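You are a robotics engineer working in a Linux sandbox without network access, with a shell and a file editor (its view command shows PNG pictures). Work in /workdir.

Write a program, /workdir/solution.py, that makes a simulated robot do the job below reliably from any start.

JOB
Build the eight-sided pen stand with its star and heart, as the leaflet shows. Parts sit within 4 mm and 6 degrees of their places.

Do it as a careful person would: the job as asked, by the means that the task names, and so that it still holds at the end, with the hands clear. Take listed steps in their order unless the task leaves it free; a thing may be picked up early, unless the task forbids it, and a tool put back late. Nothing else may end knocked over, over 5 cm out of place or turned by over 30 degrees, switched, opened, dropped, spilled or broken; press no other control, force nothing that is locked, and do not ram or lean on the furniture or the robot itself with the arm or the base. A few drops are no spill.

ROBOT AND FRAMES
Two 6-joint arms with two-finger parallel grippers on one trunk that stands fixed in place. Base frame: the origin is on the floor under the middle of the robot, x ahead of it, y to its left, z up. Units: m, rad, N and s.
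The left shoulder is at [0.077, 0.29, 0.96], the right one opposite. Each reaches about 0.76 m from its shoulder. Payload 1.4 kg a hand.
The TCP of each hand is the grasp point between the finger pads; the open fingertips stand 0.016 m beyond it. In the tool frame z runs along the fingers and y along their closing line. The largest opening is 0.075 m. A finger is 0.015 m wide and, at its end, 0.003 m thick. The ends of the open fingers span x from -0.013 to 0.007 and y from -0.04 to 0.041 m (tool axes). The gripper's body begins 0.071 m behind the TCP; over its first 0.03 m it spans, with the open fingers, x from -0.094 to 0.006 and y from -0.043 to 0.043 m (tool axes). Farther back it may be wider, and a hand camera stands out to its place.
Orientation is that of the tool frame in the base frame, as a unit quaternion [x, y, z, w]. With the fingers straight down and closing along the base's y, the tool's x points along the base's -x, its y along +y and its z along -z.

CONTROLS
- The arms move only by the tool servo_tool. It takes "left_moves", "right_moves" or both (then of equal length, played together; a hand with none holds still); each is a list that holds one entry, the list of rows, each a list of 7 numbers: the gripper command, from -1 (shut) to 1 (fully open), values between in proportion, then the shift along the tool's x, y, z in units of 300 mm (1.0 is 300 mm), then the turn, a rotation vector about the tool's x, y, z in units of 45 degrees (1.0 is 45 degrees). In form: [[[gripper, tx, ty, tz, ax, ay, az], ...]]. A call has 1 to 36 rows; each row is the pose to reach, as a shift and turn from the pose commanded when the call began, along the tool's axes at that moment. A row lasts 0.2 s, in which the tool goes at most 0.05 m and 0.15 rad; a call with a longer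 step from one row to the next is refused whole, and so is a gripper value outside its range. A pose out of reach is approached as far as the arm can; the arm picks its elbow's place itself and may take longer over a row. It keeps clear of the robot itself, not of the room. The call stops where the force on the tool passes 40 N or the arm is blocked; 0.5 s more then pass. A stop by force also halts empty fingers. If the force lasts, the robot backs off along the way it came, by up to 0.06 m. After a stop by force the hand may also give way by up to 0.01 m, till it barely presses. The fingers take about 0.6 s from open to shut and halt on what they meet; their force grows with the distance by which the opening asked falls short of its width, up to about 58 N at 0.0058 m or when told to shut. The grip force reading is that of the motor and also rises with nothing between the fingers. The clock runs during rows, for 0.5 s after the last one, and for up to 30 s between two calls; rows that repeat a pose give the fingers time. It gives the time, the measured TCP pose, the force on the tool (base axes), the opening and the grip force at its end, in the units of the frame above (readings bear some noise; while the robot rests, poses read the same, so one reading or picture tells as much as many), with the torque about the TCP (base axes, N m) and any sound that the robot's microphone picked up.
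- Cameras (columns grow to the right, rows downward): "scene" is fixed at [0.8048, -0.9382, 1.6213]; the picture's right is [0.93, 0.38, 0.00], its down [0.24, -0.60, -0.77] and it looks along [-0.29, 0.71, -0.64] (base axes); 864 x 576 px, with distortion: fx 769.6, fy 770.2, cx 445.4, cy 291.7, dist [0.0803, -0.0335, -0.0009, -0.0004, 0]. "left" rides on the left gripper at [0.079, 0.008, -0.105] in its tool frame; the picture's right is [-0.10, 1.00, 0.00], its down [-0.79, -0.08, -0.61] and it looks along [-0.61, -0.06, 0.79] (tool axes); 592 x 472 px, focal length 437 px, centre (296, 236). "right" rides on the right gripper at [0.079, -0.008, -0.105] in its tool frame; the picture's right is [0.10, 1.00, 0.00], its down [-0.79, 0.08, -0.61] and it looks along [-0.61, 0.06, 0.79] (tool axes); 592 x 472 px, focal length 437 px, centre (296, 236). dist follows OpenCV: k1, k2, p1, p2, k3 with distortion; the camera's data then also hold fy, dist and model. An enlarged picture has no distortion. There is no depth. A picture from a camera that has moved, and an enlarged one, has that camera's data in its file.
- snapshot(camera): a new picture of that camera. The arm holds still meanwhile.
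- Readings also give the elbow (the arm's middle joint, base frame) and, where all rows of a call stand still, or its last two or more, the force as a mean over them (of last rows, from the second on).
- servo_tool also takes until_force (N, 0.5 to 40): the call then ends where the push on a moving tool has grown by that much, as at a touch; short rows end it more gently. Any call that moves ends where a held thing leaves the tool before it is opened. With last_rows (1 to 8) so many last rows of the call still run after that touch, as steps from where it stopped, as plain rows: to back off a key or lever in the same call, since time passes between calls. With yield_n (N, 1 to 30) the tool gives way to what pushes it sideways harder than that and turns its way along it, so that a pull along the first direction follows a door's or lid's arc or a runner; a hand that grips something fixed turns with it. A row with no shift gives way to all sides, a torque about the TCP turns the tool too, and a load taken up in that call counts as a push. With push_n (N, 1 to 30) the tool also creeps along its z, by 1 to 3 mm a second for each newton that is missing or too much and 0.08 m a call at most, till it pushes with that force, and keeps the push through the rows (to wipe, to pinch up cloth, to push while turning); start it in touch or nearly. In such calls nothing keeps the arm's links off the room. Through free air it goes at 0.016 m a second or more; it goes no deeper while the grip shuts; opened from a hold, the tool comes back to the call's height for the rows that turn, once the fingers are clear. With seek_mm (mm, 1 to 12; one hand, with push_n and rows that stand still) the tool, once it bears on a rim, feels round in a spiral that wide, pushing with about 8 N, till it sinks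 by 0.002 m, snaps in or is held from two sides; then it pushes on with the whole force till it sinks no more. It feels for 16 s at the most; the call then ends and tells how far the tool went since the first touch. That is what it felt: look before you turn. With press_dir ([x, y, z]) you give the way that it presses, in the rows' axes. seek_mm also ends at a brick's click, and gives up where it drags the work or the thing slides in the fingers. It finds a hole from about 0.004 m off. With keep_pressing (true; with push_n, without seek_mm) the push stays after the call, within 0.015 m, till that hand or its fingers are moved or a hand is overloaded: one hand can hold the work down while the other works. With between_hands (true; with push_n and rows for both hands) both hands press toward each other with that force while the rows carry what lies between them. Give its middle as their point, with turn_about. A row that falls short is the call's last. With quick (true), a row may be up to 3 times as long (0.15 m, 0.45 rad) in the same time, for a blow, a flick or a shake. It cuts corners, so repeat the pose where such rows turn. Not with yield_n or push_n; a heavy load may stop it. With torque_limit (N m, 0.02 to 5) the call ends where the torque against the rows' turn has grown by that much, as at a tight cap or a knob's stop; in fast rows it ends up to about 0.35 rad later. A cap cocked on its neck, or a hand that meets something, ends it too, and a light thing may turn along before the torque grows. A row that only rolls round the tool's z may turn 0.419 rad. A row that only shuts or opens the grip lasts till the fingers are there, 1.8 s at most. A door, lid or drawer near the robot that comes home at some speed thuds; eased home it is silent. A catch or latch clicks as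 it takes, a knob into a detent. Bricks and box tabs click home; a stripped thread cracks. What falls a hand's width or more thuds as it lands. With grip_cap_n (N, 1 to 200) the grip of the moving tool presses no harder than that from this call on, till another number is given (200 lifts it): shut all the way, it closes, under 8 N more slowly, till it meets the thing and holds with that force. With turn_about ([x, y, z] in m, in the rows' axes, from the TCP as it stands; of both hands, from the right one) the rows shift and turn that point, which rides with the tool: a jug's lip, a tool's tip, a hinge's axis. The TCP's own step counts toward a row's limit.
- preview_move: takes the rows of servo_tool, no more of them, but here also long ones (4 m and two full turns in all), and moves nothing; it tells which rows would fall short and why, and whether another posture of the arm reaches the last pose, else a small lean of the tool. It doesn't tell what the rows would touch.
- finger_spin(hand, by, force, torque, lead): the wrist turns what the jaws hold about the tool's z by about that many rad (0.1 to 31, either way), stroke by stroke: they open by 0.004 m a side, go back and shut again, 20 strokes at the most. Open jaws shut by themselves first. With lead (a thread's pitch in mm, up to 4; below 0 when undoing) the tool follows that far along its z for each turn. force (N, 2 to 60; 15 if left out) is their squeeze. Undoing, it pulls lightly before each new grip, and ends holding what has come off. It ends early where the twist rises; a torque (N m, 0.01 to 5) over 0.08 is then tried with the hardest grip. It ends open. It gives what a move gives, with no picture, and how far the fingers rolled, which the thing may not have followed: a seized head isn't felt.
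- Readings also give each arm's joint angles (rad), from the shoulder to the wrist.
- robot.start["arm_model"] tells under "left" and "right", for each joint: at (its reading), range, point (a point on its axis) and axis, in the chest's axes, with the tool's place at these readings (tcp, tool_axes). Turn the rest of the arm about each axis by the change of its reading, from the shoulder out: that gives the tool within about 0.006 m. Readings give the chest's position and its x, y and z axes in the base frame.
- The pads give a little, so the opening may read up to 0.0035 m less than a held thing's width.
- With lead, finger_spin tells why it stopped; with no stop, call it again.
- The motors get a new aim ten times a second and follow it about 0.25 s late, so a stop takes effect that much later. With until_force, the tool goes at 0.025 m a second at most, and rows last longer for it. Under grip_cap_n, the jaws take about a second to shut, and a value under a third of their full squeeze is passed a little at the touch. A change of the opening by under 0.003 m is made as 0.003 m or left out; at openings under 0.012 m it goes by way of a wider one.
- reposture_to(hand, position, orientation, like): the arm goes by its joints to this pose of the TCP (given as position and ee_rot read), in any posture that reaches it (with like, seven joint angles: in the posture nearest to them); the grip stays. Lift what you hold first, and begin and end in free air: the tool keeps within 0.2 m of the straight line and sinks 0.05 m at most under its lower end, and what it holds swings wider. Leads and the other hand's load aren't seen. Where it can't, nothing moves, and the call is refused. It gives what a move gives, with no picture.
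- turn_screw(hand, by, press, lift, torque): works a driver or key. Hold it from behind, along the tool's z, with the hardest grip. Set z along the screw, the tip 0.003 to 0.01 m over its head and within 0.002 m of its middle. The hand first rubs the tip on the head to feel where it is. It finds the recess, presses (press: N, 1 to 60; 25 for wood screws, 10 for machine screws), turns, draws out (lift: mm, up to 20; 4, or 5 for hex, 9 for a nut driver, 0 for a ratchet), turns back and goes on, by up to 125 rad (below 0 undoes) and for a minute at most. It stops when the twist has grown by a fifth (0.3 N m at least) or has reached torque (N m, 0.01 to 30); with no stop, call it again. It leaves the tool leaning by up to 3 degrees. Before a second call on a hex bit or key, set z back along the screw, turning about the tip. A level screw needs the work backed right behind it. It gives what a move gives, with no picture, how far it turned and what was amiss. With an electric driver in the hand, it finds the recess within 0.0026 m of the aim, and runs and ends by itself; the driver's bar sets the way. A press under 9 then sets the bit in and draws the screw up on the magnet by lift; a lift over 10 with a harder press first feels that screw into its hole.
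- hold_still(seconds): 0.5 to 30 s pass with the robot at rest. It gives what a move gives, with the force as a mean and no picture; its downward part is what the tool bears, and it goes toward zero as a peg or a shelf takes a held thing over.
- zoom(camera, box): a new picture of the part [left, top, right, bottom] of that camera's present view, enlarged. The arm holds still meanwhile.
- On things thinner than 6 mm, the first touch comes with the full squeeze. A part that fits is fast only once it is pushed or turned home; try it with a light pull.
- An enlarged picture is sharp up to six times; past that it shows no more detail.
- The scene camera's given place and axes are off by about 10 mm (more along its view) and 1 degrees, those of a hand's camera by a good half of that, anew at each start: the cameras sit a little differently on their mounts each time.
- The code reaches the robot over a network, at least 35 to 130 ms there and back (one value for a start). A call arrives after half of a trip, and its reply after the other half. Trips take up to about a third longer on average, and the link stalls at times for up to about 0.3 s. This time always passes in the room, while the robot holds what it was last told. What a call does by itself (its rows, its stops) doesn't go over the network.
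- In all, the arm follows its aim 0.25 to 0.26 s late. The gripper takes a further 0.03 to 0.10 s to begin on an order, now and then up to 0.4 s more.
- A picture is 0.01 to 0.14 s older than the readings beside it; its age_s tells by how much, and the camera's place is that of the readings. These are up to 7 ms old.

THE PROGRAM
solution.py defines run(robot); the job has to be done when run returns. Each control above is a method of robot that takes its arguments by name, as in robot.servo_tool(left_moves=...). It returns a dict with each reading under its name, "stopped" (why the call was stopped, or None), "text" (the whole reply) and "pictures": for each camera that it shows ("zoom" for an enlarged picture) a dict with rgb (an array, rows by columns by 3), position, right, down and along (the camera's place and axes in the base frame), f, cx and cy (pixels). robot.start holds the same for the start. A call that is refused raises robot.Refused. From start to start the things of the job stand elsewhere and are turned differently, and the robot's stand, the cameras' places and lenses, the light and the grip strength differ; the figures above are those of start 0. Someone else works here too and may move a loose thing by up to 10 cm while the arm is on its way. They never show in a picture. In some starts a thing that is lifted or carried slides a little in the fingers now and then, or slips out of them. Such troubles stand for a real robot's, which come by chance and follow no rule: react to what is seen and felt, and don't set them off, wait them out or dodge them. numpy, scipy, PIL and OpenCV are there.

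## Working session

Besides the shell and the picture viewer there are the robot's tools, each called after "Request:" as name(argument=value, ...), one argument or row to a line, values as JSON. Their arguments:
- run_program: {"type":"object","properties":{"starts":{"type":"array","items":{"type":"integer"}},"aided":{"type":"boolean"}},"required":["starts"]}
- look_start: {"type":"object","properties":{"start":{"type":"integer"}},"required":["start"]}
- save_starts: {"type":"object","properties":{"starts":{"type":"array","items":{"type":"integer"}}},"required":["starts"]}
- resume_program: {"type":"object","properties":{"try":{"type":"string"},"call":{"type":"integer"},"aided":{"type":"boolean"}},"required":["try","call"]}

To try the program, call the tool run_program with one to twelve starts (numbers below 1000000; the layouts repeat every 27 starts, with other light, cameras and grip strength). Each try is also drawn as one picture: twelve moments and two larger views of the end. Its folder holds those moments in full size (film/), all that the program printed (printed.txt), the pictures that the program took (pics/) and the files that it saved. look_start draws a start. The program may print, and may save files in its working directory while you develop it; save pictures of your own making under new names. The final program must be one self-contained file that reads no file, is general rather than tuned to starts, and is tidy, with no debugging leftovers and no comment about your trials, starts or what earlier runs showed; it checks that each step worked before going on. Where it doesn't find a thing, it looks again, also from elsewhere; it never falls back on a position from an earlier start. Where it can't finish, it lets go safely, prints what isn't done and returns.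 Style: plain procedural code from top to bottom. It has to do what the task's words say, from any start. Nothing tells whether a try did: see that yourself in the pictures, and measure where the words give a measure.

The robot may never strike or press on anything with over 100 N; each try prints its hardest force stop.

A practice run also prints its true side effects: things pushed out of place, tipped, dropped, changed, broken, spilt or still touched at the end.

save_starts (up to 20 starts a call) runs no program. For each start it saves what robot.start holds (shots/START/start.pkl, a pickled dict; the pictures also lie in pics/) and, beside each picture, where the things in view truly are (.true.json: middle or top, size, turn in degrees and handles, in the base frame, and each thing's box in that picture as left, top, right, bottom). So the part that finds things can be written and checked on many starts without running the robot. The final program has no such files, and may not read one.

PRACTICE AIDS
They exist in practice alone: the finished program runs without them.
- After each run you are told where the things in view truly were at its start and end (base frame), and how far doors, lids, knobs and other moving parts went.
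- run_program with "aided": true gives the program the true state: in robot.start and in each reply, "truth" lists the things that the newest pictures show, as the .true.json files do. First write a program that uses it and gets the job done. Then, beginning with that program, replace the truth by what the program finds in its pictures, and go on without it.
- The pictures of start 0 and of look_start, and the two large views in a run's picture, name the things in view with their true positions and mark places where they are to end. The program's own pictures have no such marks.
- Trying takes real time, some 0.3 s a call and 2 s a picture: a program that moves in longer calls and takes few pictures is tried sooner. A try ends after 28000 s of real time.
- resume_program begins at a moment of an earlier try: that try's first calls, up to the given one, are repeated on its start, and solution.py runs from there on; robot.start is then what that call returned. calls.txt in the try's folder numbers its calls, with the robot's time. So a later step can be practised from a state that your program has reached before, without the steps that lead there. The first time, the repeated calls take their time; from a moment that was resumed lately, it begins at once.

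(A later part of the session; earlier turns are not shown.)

```bash
cd /workdir && cat src/g_look.py src/g_room.py src/h_start.py src/i_handle.py
```

```text
# ---------------------------------------------------------------- looking, and learning the arms' errors

FINGERTIPS = np.array([(4.5, -39.5, 16), (4.5, 40.5, 16)]) * MM
CLEAR_RAY = np.array([-np.sin(21 * DEG), 0, np.cos(21 * DEG)])
LEVEL = [0.02, 0.02, 1e-6, 1e-5, 1e-5, 10 * DEG]
KEY_COLOUR = dict(holder=WOOD, base=MAGENTA, rim=MAGENTA, liner=PINK, plain=PALE, green=GREEN, star=YELLOW, heart=RED)
PERIOD = dict(holder=2 * np.pi, base=2 * np.pi, rim=45 * DEG, liner=1 * DEG, plain=np.pi, green=np.pi, star=np.pi, heart=np.pi)


def camera_pose(camera):
    if camera == "scene":
        return job.scene_camera
    arm = job.arms[camera]
    return tool(camera) @ true_mount(arm.mount, arm.errors)


def look(camera, points=None, margin=0.0):
    """A view of these points with a margin (m) round them, or of all that the camera sees."""
    whole = dict(job.lenses[camera], camera=camera_pose(camera))
    low, high = np.zeros(2), whole["size"].astype(float)
    if points is not None:
        pixels = np.clip(project(whole, points), low, high)
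        pad = 6 + margin * whole["f"] / np.linalg.norm(np.mean(points, 0) - whole["camera"][:3, 3])
        half = high * np.clip(((np.ptp(pixels, axis=0) + 2 * pad) / high).max(), 1 / 6, 1) / 2
        middle = np.clip((pixels.min(0) + pixels.max(0)) / 2, half, high - half)
        low, high = middle - half, middle + half
    reply = call("zoom", camera=camera, box=[int(round(x)) for x in (*low, *high)])
    return dict(make_view(reply["pictures"]["zoom"], whole["white"]), camera=camera_pose(camera))


def view_pose(hand, target, heading, tilt, distance):
    """A tool pose from which the hand's camera sees the target clear of the fingers."""
    frame = hand_pose(target, heading, tilt)
    return frame @ pose(-job.arms[hand].mount[:3, 3] - distance * CLEAR_RAY)


def calibrate(hand):
    """Fits the arm's errors to where its camera was seen to be, and to where it sees its own fingertips."""
    arm = job.arms[hand]

    def misfits(errors):
        mount = true_mount(arm.mount, errors)
        found = [errors / ERROR_SPREAD]
        for q, camera, point in arm.sightings:
            slip = true_tool(hand, q, errors) @ mount @ inv(camera)
            found += [(carry(slip, point) - point) / MM, rotvec(slip) / (0.4 * DEG)]
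        if arm.tips is not None:
            seen = carry(inv(mount), FINGERTIPS)
            found.append((seen[:, :2] / seen[:, 2:] - arm.tips).ravel() / 0.002)
        return np.concatenate(found)

    arm.errors = least_squares(misfits, arm.errors, x_scale=ERROR_SPREAD, loss="soft_l1", f_scale=2.0, max_nfev=8).x


def find_fingertips(hand, view):
    """Where the open fingers end in the hand's own picture, as directions; None if they don't stand out."""
    own = dict(view, camera=true_mount(job.arms[hand].mount, job.arms[hand].errors))
    _, patches = cv2.connectedComponents((view["classes"] == DARK).astype(np.uint8))
    tips = []
    for tip in FINGERTIPS:
        column, row = project(own, tip + (-10 * MM, 0.2 * tip[1], -40 * MM)).astype(int)
        rows, columns = np.nonzero((patches == patches[row, column]) & (patches > 0))
        near = np.abs(columns - project(own, tip)[0]) < 50
        if not near.any():
            return None
        top = near & (rows <= rows[near].min() + 1)
        tips.append((columns[top].mean(), rows[near].min()))
        if np.ptp(columns[top]) > 12 or np.linalg.norm(tips[-1] - project(own, tip)) > 60:
            return None
    return (np.array(tips) - view["centre"]) / view["f"]


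def sight(hand, view, names, doubt):
    """Learns from a hand's view of things whose places are known. Gives whether they matched."""
    things = things_of(names)
    if aim_camera(view, things, things_of(standing(*names)), doubt) < 0.4:
        return False
    points = points_of(things)
    point = points[within(view, project(view, points))].mean(0)
    arm = job.arms[hand]
    arm.sightings = arm.sightings[:6] + arm.sightings[6:][-12:] + [(joints(hand), view["camera"], point)]
    calibrate(hand)
    return True


def learn_arm(hand, names):
    """Views the things from several sides to learn the arm's errors."""
    arm = job.arms[hand]
    target = np.mean([job.poses[name][:3, 3] for name in names[:2]], 0) + 0.04 * UP
    tips = []
    for swing, tilt, distance in ((0, 10, 0.33), (50, 15, 0.33), (25, 30, 0.36), (-25, 25, 0.36), (-55, 5, 0.33), (0, 25, 0.31)):
        goals = [view_pose(hand, target, bearing(hand, target) + swing * DEG, (tilt + more) * DEG, distance) for more in (0, 10, -10, 20, -20, 30, 40)]
        goals = [goal for goal in goals if joints_for(hand, goal)[1] > 0.01 and clearances(hand, [goal], FULL_OPENING)[0] > 0.045]
        if not goals:
            continue
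        travel(hand, goals[0])
        view = look(hand)
        tips += [found for found in [find_fingertips(hand, view)] if found is not None]
        arm.tips = np.median(tips, 0) if tips else None
        sight(hand, view, names, 0.03 if arm.sightings else 0.06)
    if len(arm.sightings) < 3 or arm.tips is None:
        raise Stuck(f"the {hand} camera does not make out the parts")


def displace(names, motion):
    for name in names:
        job.poses[name] = motion @ job.poses[name]


def refit(name, doubt, spread=LEVEL):
    """Measures a thing on the table, and what stands in it, near its last known place. Gives whether it is there."""
    names = group_of(name)
    things, others = things_of(names), things_of(standing(*names))
    view = look("scene", points_of(things), doubt + 0.01)
    step = slide_level(view, things, others, doubt)[0] if doubt > 4 * MM else np.eye(4)
    things = moved(step, things)
    if name == "base":
        things, others = things[:1], others + things[1:]
    motion, share = fit([view], things, others, reaches_for(min(doubt, 0.015)), spread)
    if share > 0.5:
        displace(names, motion @ step)
    return share > 0.5


def outlooks():
    """Gives each camera as it stands, then the left one from above the work, if that hand is free."""
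    yield from job.lenses
    target = job.focus + (0.06, 0.03, 0)
    goals = [view_pose("left", target, bearing("left", target), tilt * DEG, 0.35) for tilt in range(0, 41, 5)]
    goals = [goal for goal in goals if in_reach("left", [goal]) and clearances("left", [goal], FULL_OPENING)[0] > 0.045]
    if goals and not job.arms["left"].load:
        travel("left", goals[0])
        yield "left"


def find(name, spread=LEVEL):
    """Searches for a thing, and what stands in it, from one outlook after another. Gives whether it is found."""
    names = group_of(name)
    before = {member: job.poses[member] for member in names}
    for camera in outlooks():
        for guess in search(look(camera), things_of(names), things_of(standing(*names)), KEY_COLOUR[name], PERIOD[name])[:3]:
            displace(names, guess)
            if refit(name, 0.015 if camera == "scene" else 0.04, spread):
                return True
            job.poses.update(before)
    return False


def locate(name):
    """Makes sure of where a thing on the table is."""
    if not refit(name, 0.02) and not find(name):
        raise Stuck(f"the {name} is not to be seen")


# ---------------------------------------------------------------- the free part of the table

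CELL = 4 * MM
MAP_CORNER, MAP_SIZE = np.array([0.0, -0.7]), (275, 300)


def map_table(view, things):
    """For each cell of the table's level, how far it lies from all that is neither bare table nor one of the things."""
    cells = MAP_CORNER + CELL * np.moveaxis(np.indices(MAP_SIZE), 0, -1)
    pixels = project(view, np.dstack([cells, np.full(MAP_SIZE, TABLE)])).astype(np.float32)
    shade = cv2.GaussianBlur(np.log(view["rgb"] + 0.05), (0, 0), 1.0)
    change = np.sqrt(sum(cv2.Sobel(shade, -1, *way, scale=1 / 8) ** 2 for way in ((1, 0), (0, 1)))).max(2)
    border = cv2.dilate(((change > 0.02) | (view["classes"] != OTHER)).astype(np.uint8), np.ones((3, 3)))
    plain = (cv2.remap(border, pixels[..., 0], pixels[..., 1], cv2.INTER_NEAREST) == 0) & within(view, pixels)
    _, patches = cv2.connectedComponents(cv2.morphologyEx(plain.astype(np.uint8), cv2.MORPH_OPEN, np.ones((3, 3))), connectivity=4)
    covered = (trace(view, pixels.reshape(-1, 2), things)[2] >= 0).reshape(MAP_SIZE).astype(np.uint8)
    spanned = np.zeros(MAP_SIZE, np.uint8)
    cv2.fillConvexPoly(spanned, cv2.convexHull(((hull_points(things)[:, :2] - MAP_CORNER) / CELL).astype(np.int32)[:, ::-1].copy()), 1)
    bare = np.isin(patches, patches[(spanned > 0) & (patches > 0)])
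    free = cv2.morphologyEx((bare | (covered > 0) | (spanned > 0)).astype(np.uint8), cv2.MORPH_CLOSE, np.ones((7, 7)))
    return cv2.distanceTransform(free, cv2.DIST_L2, 5) * CELL


def room_at(points):
    cells = np.clip(np.rint((np.asarray(points)[..., :2] - MAP_CORNER) / CELL).astype(int), 0, np.array(MAP_SIZE) - 1)
    return job.room[cells[..., 0], cells[..., 1]]


# ---------------------------------------------------------------- getting ready

STAVES = [f"stave {k}" for k in range(8)]


def begin(robot):
    job.robot, job.reading = robot, robot.start
    job.arms, job.lenses, job.poses, job.kinds, job.stands_in, job.holds = {}, {}, {}, {}, {}, {}
    job.fitted, job.misses = set(), []
    job.focus = np.array([0.55, -0.1, TABLE])
    for camera in ("scene", "left", "right"):
        picture = robot.start["pictures"][camera]
        white = white_of(picture["rgb"])
        view = make_view(picture, white)
        job.lenses[camera] = dict(white=white, f=view["f"], centre=view["centre"], size=view["size"])
        if camera == "scene":
            job.scene_camera = view["camera"]
        else:
            job.arms[camera] = SimpleNamespace(
                aim=joints(camera), sent=joints(camera), grip=1.0, sag=np.zeros(6), errors=np.zeros(len(ERROR_SPREAD)),
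                load=None, hold=None, mount=inv(read_tool(camera)) @ view["camera"], sightings=[], tips=None)


def park(hand):
    """Draws a hand back, out of the other's way, with its camera on the place of the work."""
    arm = job.arms[hand]
    spot = shoulder(hand) + 0.26 * turn(z=-18 * DEG)[:3, 0] + 0.04 * UP
    goal = hand_pose(spot, np.arctan2(*(job.focus - spot)[1::-1]), 15 * DEG)
    if gap_between(tool_at(hand, arm.aim), goal)[0] > 0.02:
        travel(hand, goal)
    if not arm.load and opening(hand) < 0.07:
        grip(hand, FULL_OPENING)


def find_holder():
    """Finds the holder, and by it corrects the scene camera and tells the plain staves from the green ones."""
    names = ["holder", "star", "heart"] + STAVES
    for name, (kind, frame) in zip(names, full_holder(shift(z=TABLE))):
        job.kinds[name], job.poses[name] = kind, frame
    job.stands_in = {name: "holder" for name in names[1:]}
    if not find("holder", [0.02, 0.02, 0.01, 1 * DEG, 1 * DEG, 10 * DEG]):
        raise Stuck("the holder is not to be seen")
    seen = job.poses["holder"]
    levelling = about(2, yaw_of(seen), (*seen[:2, 3], TABLE)) @ inv(seen)
    job.scene_camera = levelling @ job.scene_camera
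    displace(names, levelling)
    view = look("scene", points_of(things_of(names)), 0.01)
    aim_camera(view, things_of(names), [], 0.015)
    job.scene_camera = view["camera"]
    upper_half = np.outer(np.arange(70, 110, 4) * MM, UP)
    greenness = [np.mean(classes_at(view, project(view, carry(job.poses[name], upper_half))) == GREEN) for name in STAVES]
    for rank, k in enumerate(np.argsort(greenness)):
        job.kinds[STAVES[k]] = "plain" if rank < 4 else "green"


def survey():
    job.poses.clear()
    park("right")
    park("left")
    find_holder()
    for name in ("liner", "base", "rim"):
        job.kinds[name], job.poses[name] = name, shift(z=TABLE)
        if not find(name):
            raise Stuck(f"the {name} is not to be seen")
    job.room = map_table(look("scene"), things_of(standing()))
    choose_work_place()
    for hand in ("left", "right"):
        learn_arm(hand, ["holder", "base", "liner"] + group_of("holder")[1:])
        park(hand)


# ---------------------------------------------------------------- taking hold, measuring what is held, letting go

PAD = np.array([-4.5, 0, 5.5]) * MM
# For each kind of thing: the opening to come down with, its width between the fingers (mm), and the squeeze (N).
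GRIPS = dict(liner=(75, 56, 8), rim=(34, 13.5, 30), plain=(26, 3, 200), green=(26, 3, 200), star=(26, 4, 200), heart=(26, 4, 200))
# For each part that goes into a hole: how high it is gripped, half its foot's width (mm), its lean on entering
# (degrees, forward and sideways), and the opening to let go with (mm).
STICKS = dict(plain=(108, 9.75, 5, 4.5, 14), green=(108, 9.75, 5, 4.5, 14), star=(112, 4.75, -10, 2, 26), heart=(66, 4.75, -10, 2, 22))


def pad_pose(point, heading, tilt):
    """As hand_pose, with the middle of the finger pads at the point."""
    return hand_pose(point, heading, tilt) @ pose(-PAD)


def load_pose(hand):
    return tool(hand) @ job.arms[hand].hold


def tool_for(hand, frame):
    """The tool pose that gives the load this pose."""
    return frame @ inv(job.arms[hand].hold)


def facing(hand, name, hold, spot):
    """The spot, turned as far as the thing's symmetry allows so that the hand points away from its shoulder."""
    period = PERIOD[job.kinds[name]]
    return spot @ turn(z=period * round(wrap(bearing(hand, spot[:3, 3]) - heading_of(spot @ inv(hold))) / period))


def upright(name):
    return about(2, yaw_of(job.poses[name]), job.poses[name][:3, 3])


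def as_taken(name, grasp):
    """The pose that a thing takes when the fingers close on it: upright, and the rim with a wall flat between them."""
    pad = pose(carry(grasp, PAD))
    skew = wrap(heading_of(grasp) - yaw_of(job.poses[name]), 45 * DEG) if name == "rim" else 0
    return pad @ turn(z=skew) @ inv(pad) @ upright(name)


def wobble():
    """Poses of the rim, from the level of the staves' tops, that draw in the staves that lean out.

    Its low side goes round, coming down outside each stave and rising again farther in.
    """
    return [shift(6 * MM * np.cos(angle), 6 * MM * np.sin(angle)) @ turn(-7 * DEG * np.sin(low), 7 * DEG * np.cos(low))
            for angle in np.arange(0, 570, 15) * DEG for low in [max(angle - 90 * DEG, 0)]]


def grasps_on(hand, name):
    """Tool poses in which to take a part, the best first."""
    kind, frame = job.kinds[name], upright(name)
    way = bearing(hand, frame[:3, 3])
    if kind == "liner":
        return [pad_pose(carry(frame, (0, 0, 0.056 + 0.0003 * (tilt - 45))), way + swing * DEG, tilt * DEG)
                for tilt in range(45, 71, 5) for swing in (0, 20, -20, 40, -40)]
    if kind == "rim":
        frame = frame @ turn(z=45 * DEG * round(wrap(way - yaw_of(frame)) / (45 * DEG)))
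        flats = [frame @ turn(z=swing * DEG) for swing in (0, 45, -45)]
        ways = [(2.3, 0, tilt) for tilt in (45, 50, 55)] + [(-4, skew, 57) for skew in (0, 20, -20)]
        return [pad_pose(carry(flat, np.array([along, side * 33.3, 20]) * MM), yaw_of(flat) + skew * DEG, tilt * DEG)
                for along, skew, tilt in ways for flat in flats for side in (1, -1)]
    return [pad_pose(carry(frame, np.array([3, 0, STICKS[kind][0]]) * MM), yaw_of(frame), tilt * DEG) for tilt in range(35, 71, 5)]


def choose_grasp(hand, name, spot):
    """The grasp that is best clear and in reach both where the part is and where it is to go; None if there is none."""
    kind = job.kinds[name]
    width, lean = GRIPS[kind][0] * MM, STICKS[kind][2] * DEG if kind in STICKS else 0
    best, best_merit = None, 0
    for grasp in grasps_on(hand, name):
        hold = inv(grasp) @ as_taken(name, grasp)
        place = facing(hand, name, hold, spot)
        stops = [place, lifted(place, 0.02), lifted(place, 0.035) @ turn(y=lean)]
        swayed = [lifted(place, 0.011) @ sway for sway in wobble()[6:30:3] if name == "rim" and spot[2, 3] > TABLE + 0.1]
        poses = [grasp, lifted(grasp, 0.03)] + [stop @ inv(hold) for stop in stops]
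        slack = min(joints_for(hand, frame)[1] for frame in poses + [stop @ inv(hold) for stop in swayed])
        gap = min(clearances(hand, poses[:2], width, [name]).min(),
                  clearances(hand, poses[2:], width, [name] + (group_of("base") if name in STAVES else [])).min())
        merit = min(slack, 0.012 if name == "rim" else 0.02) + 2 * min(gap, 0.006)
        if slack > 6 * MM and gap > 2 * MM and merit > best_merit + 1 * MM:
            best, best_merit = grasp, merit
    return best


def pinch(hand, name, grasp, wide, width, force):
    """Comes down on a grasp with the fingers so wide, and shuts them; they have to stop at about this width."""
    support = job.stands_in.get(name, name)
    grip(hand, wide)
    travel(hand, raised(hand, grasp, 0.045, 0.03 if name == "liner" else 0.0))
    settle(hand, lifted(grasp, 0.026))
    before = job.poses[support]
    if not refit(support, 0.02) or gap_between(before, job.poses[support])[0] > 5 * MM:
        raise Stuck(f"the {job.kinds[support]} is not where it was")
    step_through(hand, grasp, pace=0.004)
    if gap_between(tool(hand), grasp)[0] > 3.5 * MM:
        nudge(hand, grasp)
    if abs(grip(hand, 0, force, 4 if force > 10 else 8) - width) > max(2 * MM, 0.2 * width):
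        raise Stuck(f"the {hand} hand missed the {job.kinds[name]}")


def pick(hand, names, spot):
    """Lifts one of these parts, held so that it can be put at the spot."""
    arm = job.arms[hand]
    if arm.load:
        return
    locate(job.stands_in.get(names[0], names[0]))
    name, grasp = next(((name, grasp) for name in names for grasp in [choose_grasp(hand, name, spot)] if grasp is not None), (None, None))
    if name is None:
        raise Stuck(f"the {hand} hand cannot reach the {job.kinds[names[0]]} part")
    wide, width, force = GRIPS[job.kinds[name]]
    job.holds[name] = inv(grasp) @ as_taken(name, grasp)
    pinch(hand, name, grasp, wide * MM, width * MM, force)
    off_centre = (inv(grasp) @ tool(hand))[1, 3]
    arm.load, arm.hold = name, shift(y=off_centre) @ inv(tool(hand)) @ as_taken(name, grasp)
    job.stands_in.pop(name, None)
    step_through(hand, lifted(grasp, 0.02), raised(hand, grasp, 0.04, 0), pace=0.006)


def stand_views(cameras, points, doubt, others):
    """Views of the base and these points, each matched to the base. The scene camera tells if the base has moved."""
    views = []
    for camera in cameras:
        base = things_of(["base"])
        ring = carry(job.poses["base"], np.c_[circle(0.055, 8), np.full(8, 0.02)])
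        view = look(camera, np.vstack([ring, points]), doubt + 6 * MM)
        if camera == "scene":
            motion, share = fit([view], base, others, reaches_for(2.5 * doubt), LEVEL)
            if share < 0.4:
                raise Stuck("the base is not where it was")
            displace(group_of("base"), motion)
        else:
            share = aim_camera(view, base, others, 8 * MM)
        if share >= 0.4:
            views.append(view)
    return views


def measure(hand, name, frame, doubt, spread, pivot):
    """Matches a part near a pose at the base, through the scene camera and that of the other hand. Gives its pose, or None."""
    part = [(job.kinds[name], frame)]
    views = stand_views(["scene", other_hand(hand)], points_of(part), doubt, things_of(standing("base", name)) + part)
    motion, share = best_fit(views, part, things_of(standing(name)), doubt, spread, pivot)
    return motion @ frame if share > 0.45 else None


def measure_load(hand, doubt, needed=True):
    """Measures how the hand holds its load. Gives whether the load was to be seen."""
    arm = job.arms[hand]
    spread = [doubt] * 3 + [doubt / 0.5, doubt / 0.06, doubt / 0.5]
    seen = measure(hand, arm.load, load_pose(hand), doubt, spread, tool(hand) @ pose(PAD))
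    if seen is not None:
        arm.hold = inv(tool(hand)) @ seen
    elif needed:
        raise Stuck(f"the {job.kinds[arm.load]} part is not where the {hand} hand should hold it")
    return seen is not None


def let_go(hand, width, place):
    """Opens the fingers, rises, and notes the load's place."""
    arm = job.arms[hand]
    here = tool(hand)
    job.poses[arm.load], arm.load = place, None
    grip(hand, width)
    step_through(hand, lifted(here, 0.02), raised(hand, here, 0.05, 0), pace=0.006)
```

```bash
cd /workdir && cat src/j_base.py src/k_fallen.py
```

```text
# ---------------------------------------------------------------- sliding and turning the base
# The left hand sets staves whose faces lie along its arm, so the base is turned for each pair of pockets.
# A turn of the base is told by the direction of its block, counted from the left arm's direction.

PLATE = prism(box(-104, 52, -52, 52), 6, 6.1, 0)["points"][:-4:12]
RADIUS = dict(liner=28 * MM, rim=43 * MM)
BLOCK_TURNS = (0, -90, -45, -135)


def plate_points(frames):
    return np.vstack([carry(frame, PLATE) for frame in frames])


def work_pose(block, across=None):
    """The base's pose beside the holder for a turn of it."""
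    for along in np.arange(0.135, 0.2, 0.005):
        ring = carry(job.poses["holder"], (along, job.across if across is None else across, 0))
        frame = about(2, bearing("left", ring) + (block + 180) * DEG, ring)
        if gaps_to(plate_points([frame]), things_of(["holder"])).min() > 0.01:
            break
    return frame


def work_sweep(across=None):
    return [work_pose(block, across) for block in range(0, -136, -15)]


def choose_work_place():
    """Picks the place along the holder at which the base has most room to turn."""
    job.across = max(np.arange(-0.08, 0.05, 0.01), key=lambda across: min(
        room_at(plate_points(work_sweep(across))).min(), 0.035) - 0.1 * abs(across + 0.03))
    job.focus = work_pose(-90)[:3, 3]


def loose_parts():
    return [name for name in standing() if name in RADIUS and name not in job.stands_in]


def in_the_way(name, path):
    centre = job.poses[name][None, :3, 3] + 6 * MM * UP
    gaps = np.linalg.norm(plate_points(path) - centre, axis=1).reshape(len(path), -1).min(1) - RADIUS[name]
    return gaps.min() < min(0.012, gaps[0] - 2 * MM)


def base_routes(goal):
    """Ways for the base to slide to a goal, turning either way round about some place."""
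    start = job.poses["base"]
    swing = wrap(yaw_of(goal) - yaw_of(start))
    first, last = start[:3, 3], goal[:3, 3]
    grid = [carry(job.poses["holder"], (x, y, 0)) for x in np.arange(0.14, 0.33, 0.03) for y in np.arange(-0.11, 0.08, 0.03)]
    for via in [(first + last) / 2, first, last] + grid:
        for angle in (swing, swing - np.copysign(2 * np.pi, swing)):
            for share in (0.5, 0):
                stops = np.array([(*first, 0), (*via, share * angle), (*via, (1 - share) * angle), (*last, angle)])
                lengths = np.r_[0, np.cumsum(np.linalg.norm(np.diff(stops, axis=0) * (1, 1, 1, 0.1), axis=1) + 1e-6)]
                marks = np.linspace(0, lengths[-1], int(lengths[-1] / 0.008) + 3)
                rows = np.array([np.interp(marks, lengths, column) for column in stops.T]).T
                yield lengths[-1], [about(2, yaw_of(start) + row[3], row[:3]) for row in rows]


def plan_slide(goal):
    """The base's poses on the shortest way that is clear of the holder and the table's limits, and of loose parts if it can."""
    def cost(route):
        length, path = route
        points = plate_points(path)
        gaps = np.minimum(room_at(points) - 5 * MM, gaps_to(points, things_of(["holder"]))).reshape(len(path), -1).min(1)
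        farthest = max(np.hypot(*(frame[:3, 3] - shoulder("right"))[:2]) for frame in path[1:])
        return (length + 60 * max(min(0.008, gaps[0]) - gaps.min(), 0) + 20 * max(farthest - 0.69, 0)
                + 0.3 * sum(in_the_way(name, path) for name in loose_parts()))
    return min(base_routes(goal), key=cost)[1]


def set_aside(name, path):
    """Puts a loose part on a free spot, away from these poses of the base and from the hand that slides it."""
    arm = job.arms["right"]

    def suits(spot):
        if arm.load:
            return in_reach("right", [tool_for("right", facing("right", name, arm.hold, spot))])
        return choose_grasp("right", name, spot) is not None

    spots = np.array([(x, y, TABLE) for x in np.arange(0.2, 0.8, 0.015) for y in np.arange(-0.55, 0.3, 0.015)])
    obstacles = [("base", frame) for frame in path[::2]] + things_of(standing(name))
    distance = np.linalg.norm((spots - shoulder("right"))[:, :2], axis=1)
    margins = [room_at(spots) - RADIUS[name], gaps_to(spots + 6 * MM * UP, obstacles) - RADIUS[name] - 0.01, 0.69 - distance, distance - 0.42,
               carry(inv(job.poses["holder"]), spots)[:, 0]]
    if name == "liner":
        wrists = [frame[:3, 3] - 0.11 * turn(z=bearing("right", frame[:3, 3]))[:3, 0] for frame in path]
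        margins.append(cKDTree(wrists).query(spots)[0] - 0.07)
    margin = np.min(margins, 0)
    merit = np.minimum(margin, 0.025) - 0.04 * np.linalg.norm(spots - job.poses[name][:3, 3], axis=1) - 0.1 * np.maximum(distance - 0.62, 0)
    choices = [pose(spots[k]) for k in np.argsort(-merit) if margin[k] > 0][:60:3]
    spot = next(filter(suits, choices), None)
    if spot is None:
        raise Stuck(f"there is no place in reach for the {name}")
    pick("right", [name], spot)
    spot = facing("right", name, arm.hold, spot)
    travel("right", raised("right", tool_for("right", spot), 0.04, 0))
    step_through("right", tool_for("right", lifted(spot, 0.02)), tool_for("right", lifted(spot, -1.5 * MM)))
    let_go("right", GRIPS[name][0] * MM, spot)
    park("right")
    locate(name)


def base_grasps():
    """Ways to hold the base: by a stave that stands in it, else by its boss. Each as (thing, tool pose, width, opening, force)."""
    staves = [name for name in group_of("base") if name in STAVES]
    for name in staves:
        frame = job.poses[name]
        for quarter in range(4):
            heading, width = yaw_of(frame) + quarter * 90 * DEG, (0.003, 0.019)[quarter % 2]
            if abs(wrap(heading - bearing("right", frame[:3, 3]))) < 80 * DEG:
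                for tilt in (35, 45, 55):
                    yield name, pad_pose(carry(frame, (0, 0, 0.107)), heading, tilt * DEG), width, width + 0.02, 200
    if group_of("base") == ["base"]:
        boss = carry(job.poses["base"], (0, 0, 0.046))
        for tilt in range(35, 61, 5):
            for swing in sorted(range(-60, 61, 15), key=abs):
                yield "base", pad_pose(boss, bearing("right", boss) + swing * DEG, tilt * DEG), 0.047, FULL_OPENING, 200


def plan_stroke(path):
    """The grasp with which the right hand gets the base farthest along the path, and how many poses that is."""
    best, best_merit = (None, 0), 0
    for choice in base_grasps():
        name, grasp, _, wide, _ = choice
        tools = [frame @ inv(path[0]) @ grasp for frame in path]
        count = next((k for k, frame in enumerate(tools) if not in_reach("right", [frame, lifted(frame, 0.03)])), len(path))
        gap = clearances("right", [grasp], wide, [name])[0]
        if count + 1 <= best_merit or count < 2 or gap < 1 * MM:
            continue
        count = int(np.cumprod(clearances("right", tools[:count], wide, group_of("base")) > 8 * MM).sum())
        merit = count + min(gap, 0.006) / 0.01
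        if count > 1 and merit > best_merit:
            best, best_merit = (choice, count), merit
    return best


def slide_base(choice, path):
    """Takes hold of the base, slides it along these poses and lets go where it has got to."""
    name, grasp, width, wide, force = choice
    pinch("right", name, grasp, wide, width, force)
    relative = inv(job.poses["base"]) @ tool("right")
    job.arms["right"].aim = joints("right")
    play("right", [joints_for("right", lifted(frame @ relative, 1.5 * MM))[0] for frame in path + path[-1:]])
    displace(group_of("base"), path[-1] @ inv(job.poses["base"]))
    if name != "base" and refit("base", 0.02):
        step_through("right", job.poses["base"] @ relative)
    here = tool("right")
    grip("right", min(wide, width + 0.014) if name != "base" else wide)
    step_through("right", lifted(here, 0.02), raised("right", here, 0.05, 0), pace=0.006)


def bring_base(block):
    """Gets the base to its place beside the holder, turned as asked, with no loose part where it has to turn."""
    for _ in range(7):
        locate("base")
        goal = work_pose(block)
        far, turned = gap_between(job.poses["base"], goal)
        if far < 0.015 and turned < 7 * DEG:
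            return
        park("left")
        for name in loose_parts():
            locate(name)
        path = plan_slide(goal)
        choice, count = plan_stroke(path)
        blocking = [name for name in loose_parts() if in_the_way(name, path) or (name == "liner" and count < min(len(path), 5))]
        if job.arms["right"].load or blocking:
            set_aside(job.arms["right"].load or blocking[0], path + work_sweep())
        elif choice is None:
            raise Stuck("the right hand gets no hold on the base")
        else:
            slide_base(choice, path[:count])
            park("right")
    raise Stuck("the base does not get to its place")


# ---------------------------------------------------------------- taking up a stick that has fallen
# Lying, it can be held only by its edges. So the right hand takes it up and passes it to the left one.

LYING = turn(y=90 * DEG) @ turn(z=90 * DEG)
TIP = np.array([5.5, 0, 15.5]) * MM
EDGE_OPENING = 0.036


def likeness(view, things, others):
    """How closely the outline of things that lie about here can be laid on a view."""
    things = moved(fit([view], things, others, reaches_for(0), [2 * MM] * 3 + [2 * DEG] * 3)[0], things)
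    outline, scale = outline_of(view, things, others), view["f"] / distance_to(view, things)
    if not len(outline[0]):
        return 0
    offsets, weights = find_edges(view, outline, max(1.5 * MM * scale, 1.5))
    return ((weights > 0.1) * np.exp(-(offsets / scale / (0.5 * MM)) ** 2) - 0.33).sum()


def match_fallen(views, kind, middle, others):
    """Fits a stick to the views, near this pose of its middle at the table's level or above. Gives its pose, or None."""
    centre, tries = shift(z=middle_of(kind)), []
    for along, (level, slope) in product((0, -0.04, 0.04), ((2, 0), (12, 0), (22, 0), (14, 14), (14, -14))):
        spot = on_level(views[0], project(views[0], carry(middle, (0, 0, along))), TABLE + level * MM)
        pivot = pose(spot, middle[:3, :3]) @ turn(x=slope * DEG)
        part = [(kind, pivot @ inv(centre))]
        flat = level < 5
        spread = [6 * MM, 1e-6, 6 * MM, 1e-5, 8 * DEG, 1e-5] if flat else [6 * MM] * 3 + [8 * DEG] * 3
        motion, share = fit(views, part, others, reaches_for(0.02), spread, pivot)
        if flat or points_of(moved(motion, part))[:, 2].min() > TABLE - 3 * MM:
            tries.append((agreement(views, moved(motion, part), others), share, motion @ pivot))
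    merit, share, middle = max(tries, key=lambda entry: entry[0])
    ends = [middle @ turn(y=end) @ inv(centre) for end in (0, np.pi)]
    frame = max(ends, key=lambda end: sum(likeness(view, [(kind, end)], others) for view in views))
    inner = carry(frame, points_of([(kind, np.eye(4))]) * (0.5, 0, 0.95))
    stands_out = max(gain(view, inner, [(kind, frame)] + others, others) for view in views) > 0.2
    return frame if share > 0.55 and merit > 40 and stands_out else None


def find_fallen(name):
    """Searches for a stick that lies on the table or on something low. Gives whether it is found."""
    kind = job.kinds[name]
    others, lying = things_of(standing(name)), lifted(LYING, TABLE + 2 * MM)
    for camera in outlooks():
        guesses = [motion @ lying for motion in search(look(camera), [(kind, lying)], others, KEY_COLOUR[kind], 2 * np.pi)]
        for guess in [guess for guess in guesses if room_at(points_of([(kind, guess)])).max() > 0][:3]:
            cameras = sorted(job.lenses, key=lambda other: other != camera)
            views = stand_views(cameras, points_of([(kind, guess)]), 0.015, things_of(standing("base", name)))
            frame = match_fallen(views, kind, guess @ shift(z=middle_of(kind)), others)
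            if frame is not None:
                job.poses[name] = frame
                job.stands_in.pop(name, None)
                return True
    return False


def clear_of_leaflet(points):
    """Whether the points keep off the leaflet, which leans back from where the free table ends beyond the holder."""
    x, y, z = carry(inv(job.poses["holder"]), points).T
    feet = np.c_[np.maximum(x, 0), y - 0.35 * z, 0 * z]
    return not ((feet[:, 1] > 0.115) & (room_at(carry(job.poses["holder"], feet)) == 0)).any()


def edge_grasps(hand, name, skew):
    """Free grasps on a lying stick's edges with the fingertips on the ground, the best first. Each as (tool pose, hold, opening).

    In one with a skew (degrees), the stick turns as the fingers shut. Those like one that has missed are left out.
    """
    frame, wide, found = job.poses[name], EDGE_OPENING + 0.3 * MM * skew, []
    body = np.array([point for point in hand_points(wide) if point[2] < -0.03])
    for along in np.arange(12, STICKS[job.kinds[name]][0] - 25 * (name not in STAVES), 12) * MM:
        spot = frame @ shift(0, -1.5 * MM, along) @ inv(LYING)
        for turned, way, tilt in product({skew, -skew}, (0, np.pi), range(0, 55, 6)):
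            square = hand_pose((0, 0, 0), way, tilt * DEG) @ pose(-TIP)
            grasp = spot @ turn(z=turned * DEG) @ square
            fresh = all(np.hypot(*np.divide(gap_between(grasp, missed), (0.02, 15 * DEG))) > 1 for missed in job.misses)
            if fresh and in_reach(hand, [grasp, lifted(grasp, 0.03)]) and clear_of_leaflet(carry(grasp, body)):
                gap = min(clearances(hand, [lifted(grasp, height * MM) for height in (5, 20, 40)], wide, [name]).min(),
                          gaps_to(carry(grasp, body), things_of(standing(name))).min() - 3 * MM)
                cost = abs(tilt - 24) / 30 + abs(along - 0.045) / 0.05 - min(gap, 0.005) / 0.002
                if gap > 2 * MM:
                    found.append((cost, grasp, inv(spot @ square) @ frame, wide))
    return [entry[1:] for entry in sorted(found, key=lambda entry: entry[0])]


def take_by_edges(hand, name, grasp, hold, wide):
    arm = job.arms[hand]
    job.misses.append(grasp)
    grip(hand, wide)
    travel(hand, raised(hand, grasp, 0.05, 0))
    settle(hand, lifted(grasp, 0.015))
    step_through(hand, lifted(grasp, -4 * MM), pace=0.002)
    if abs(grip(hand, 0, 30) - 2 * STICKS[job.kinds[name]][1] * MM) > 4 * MM:
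        raise Stuck(f"the {hand} hand missed the {job.kinds[name]} part")
    job.misses.clear()
    arm.load, arm.hold = name, hold
    step_through(hand, lifted(grasp, 0.02), raised(hand, grasp, 0.05, 0), pace=0.005)


def lay_down(hand):
    """Lays the stick in a hand as flat as it can on a free spot that suits the right hand."""
    arm = job.arms[hand]
    stick, choices = hull_points([(job.kinds[arm.load], arm.hold)]), []
    for x, y, swing, tilt in product(np.arange(0.3, 0.7, 0.025), np.arange(-0.3, 0.3, 0.025), range(-60, 61, 20), range(0, 61, 8)):
        spot = np.array([x, y, TABLE])
        if room_at(spot) > 0.02:
            goal = hand_pose(spot, bearing(hand, spot) + swing * DEG, tilt * DEG)
            heights = carry(goal, np.vstack([stick, TIP]))[:, 2]
            cost = (abs(np.hypot(*(spot - shoulder("right"))[:2]) - 0.48) + 3 * np.ptp(heights)
                    + 0.1 * abs(wrap(heading_of(goal) - bearing("right", spot), np.pi)))
            choices.append((cost, lifted(goal, TABLE - heights.min())))

    def suits(goal):
        below = carry(goal, stick) * (1, 1, 0) + (TABLE + 6 * MM) * UP
        return (in_reach(hand, [goal, lifted(goal, 0.03)]) and min(room_at(below).min(), gaps_to(below, things_of(standing())).min()) > 0.018
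                and clearances(hand, [lifted(goal, 0.012)], EDGE_OPENING)[0] > 0.008)

    goal = next(filter(suits, (goal for _, goal in sorted(choices, key=lambda entry: entry[0]))), None)
    if goal is None:
        raise Stuck(f"there is no free place for the {job.kinds[arm.load]} part")
    travel(hand, raised(hand, goal, 0.04, 0))
    step_through(hand, lifted(goal, 0.015), goal)
    let_go(hand, EDGE_OPENING, goal @ arm.hold)
    park(hand)


def plan_pass(right_hold, left_hold):
    """Poses of both tools at which a stick can go from the right hand to the left one; None if there are none."""
    body, best, best_merit = hand_points(EDGE_OPENING), None, 0.01
    for flip in (0, np.pi):
        relative = right_hold @ turn(z=flip) @ inv(left_hold)
        left_body = np.vstack([carry(relative @ shift(z=-back), body) for back in (0, 0.02, 0.04, 0.1)])
        if cKDTree(body).query(left_body)[0].min() < 0.02 or np.linalg.norm(carry(relative, -TCP_FROM_WRIST) + TCP_FROM_WRIST) < 0.15:
            continue
        for x, y, swing, tilt, roll in product((0.36, 0.44), (-0.06, 0.04), range(-40, 41, 20), range(0, 91, 15), range(-90, 91, 20)):
            spot = np.array([x, y, 0.98])
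            right = hand_pose(spot, bearing("right", spot) + swing * DEG, tilt * DEG) @ turn(z=roll * DEG)
            merit = min(joints_for("left", right @ relative @ shift(z=-back))[1] for back in (0, 0.1))
            merit = min(merit, joints_for("right", right)[1], joints_for("right", right @ shift(z=-0.04))[1]) if merit > best_merit else 0
            if merit > best_merit and gaps_to(carry(right, np.r_[body, left_body]), things_of(standing())).min() > 0.02:
                best, best_merit = (right, right @ relative), merit
    return best


def pass_over(name, right, left):
    """Passes the stick from the right hand to the left one, with the tools at these poses."""
    left_on_stick = inv(right @ job.arms["right"].hold) @ left
    travel("right", right)
    settle("right", right)
    measure_load("right", 8 * MM, needed=False)
    left = load_pose("right") @ left_on_stick
    grip("left", EDGE_OPENING)
    travel("left", left @ shift(z=-0.1))
    settle("left", left @ shift(z=-0.03))
    step_through("left", left)
    if abs(grip("left", 0) - GRIPS[job.kinds[name]][1] * MM) > 2 * MM:
        grip("left", EDGE_OPENING)
        step_through("left", left @ shift(z=-0.1), pace=0.006)
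        raise Stuck(f"the left hand missed the {job.kinds[name]} part")
    job.arms["right"].load, job.arms["left"].load, job.arms["left"].hold = None, name, job.holds[name]
    grip("right", EDGE_OPENING)
    step_through("right", right @ shift(z=-0.04), pace=0.005)
    park("right")


def take_up(name):
    """Gets a stick that was found lying back into the left hand. Where it lies awkwardly, it is first laid down better."""
    for _ in range(3):
        park("left")
        for grasp, hold, wide in edge_grasps("right", name, 0)[:10]:
            meeting = plan_pass(hold, job.holds[name])
            if meeting:
                take_by_edges("right", name, grasp, hold, wide)
                return pass_over(name, *meeting)
        hand, choice = next(((hand, choice) for skew in (0, 20, 35, 48) for hand in ("right", "left")
                             for choice in edge_grasps(hand, name, skew)), (None, None))
        if hand is None:
            break
        take_by_edges(hand, name, *choice)
        lay_down(hand)
        if not find_fallen(name):
            break
    raise Stuck(f"the fallen {job.kinds[name]} part cannot be taken up")


def fetch(names, spot):
    """Gets one of these sticks into the left hand. One that the hand went for before comes first, and may have fallen."""
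    begun = [name for name in names if name in job.holds]
    if job.arms["left"].load:
        return
    if begun and find_fallen(begun[0]):
        take_up(begun[0])
    elif begun and begun[0] not in job.stands_in:
        raise Stuck(f"the {job.kinds[begun[0]]} part is lost")
    else:
        pick("left", begun or names, spot)
```

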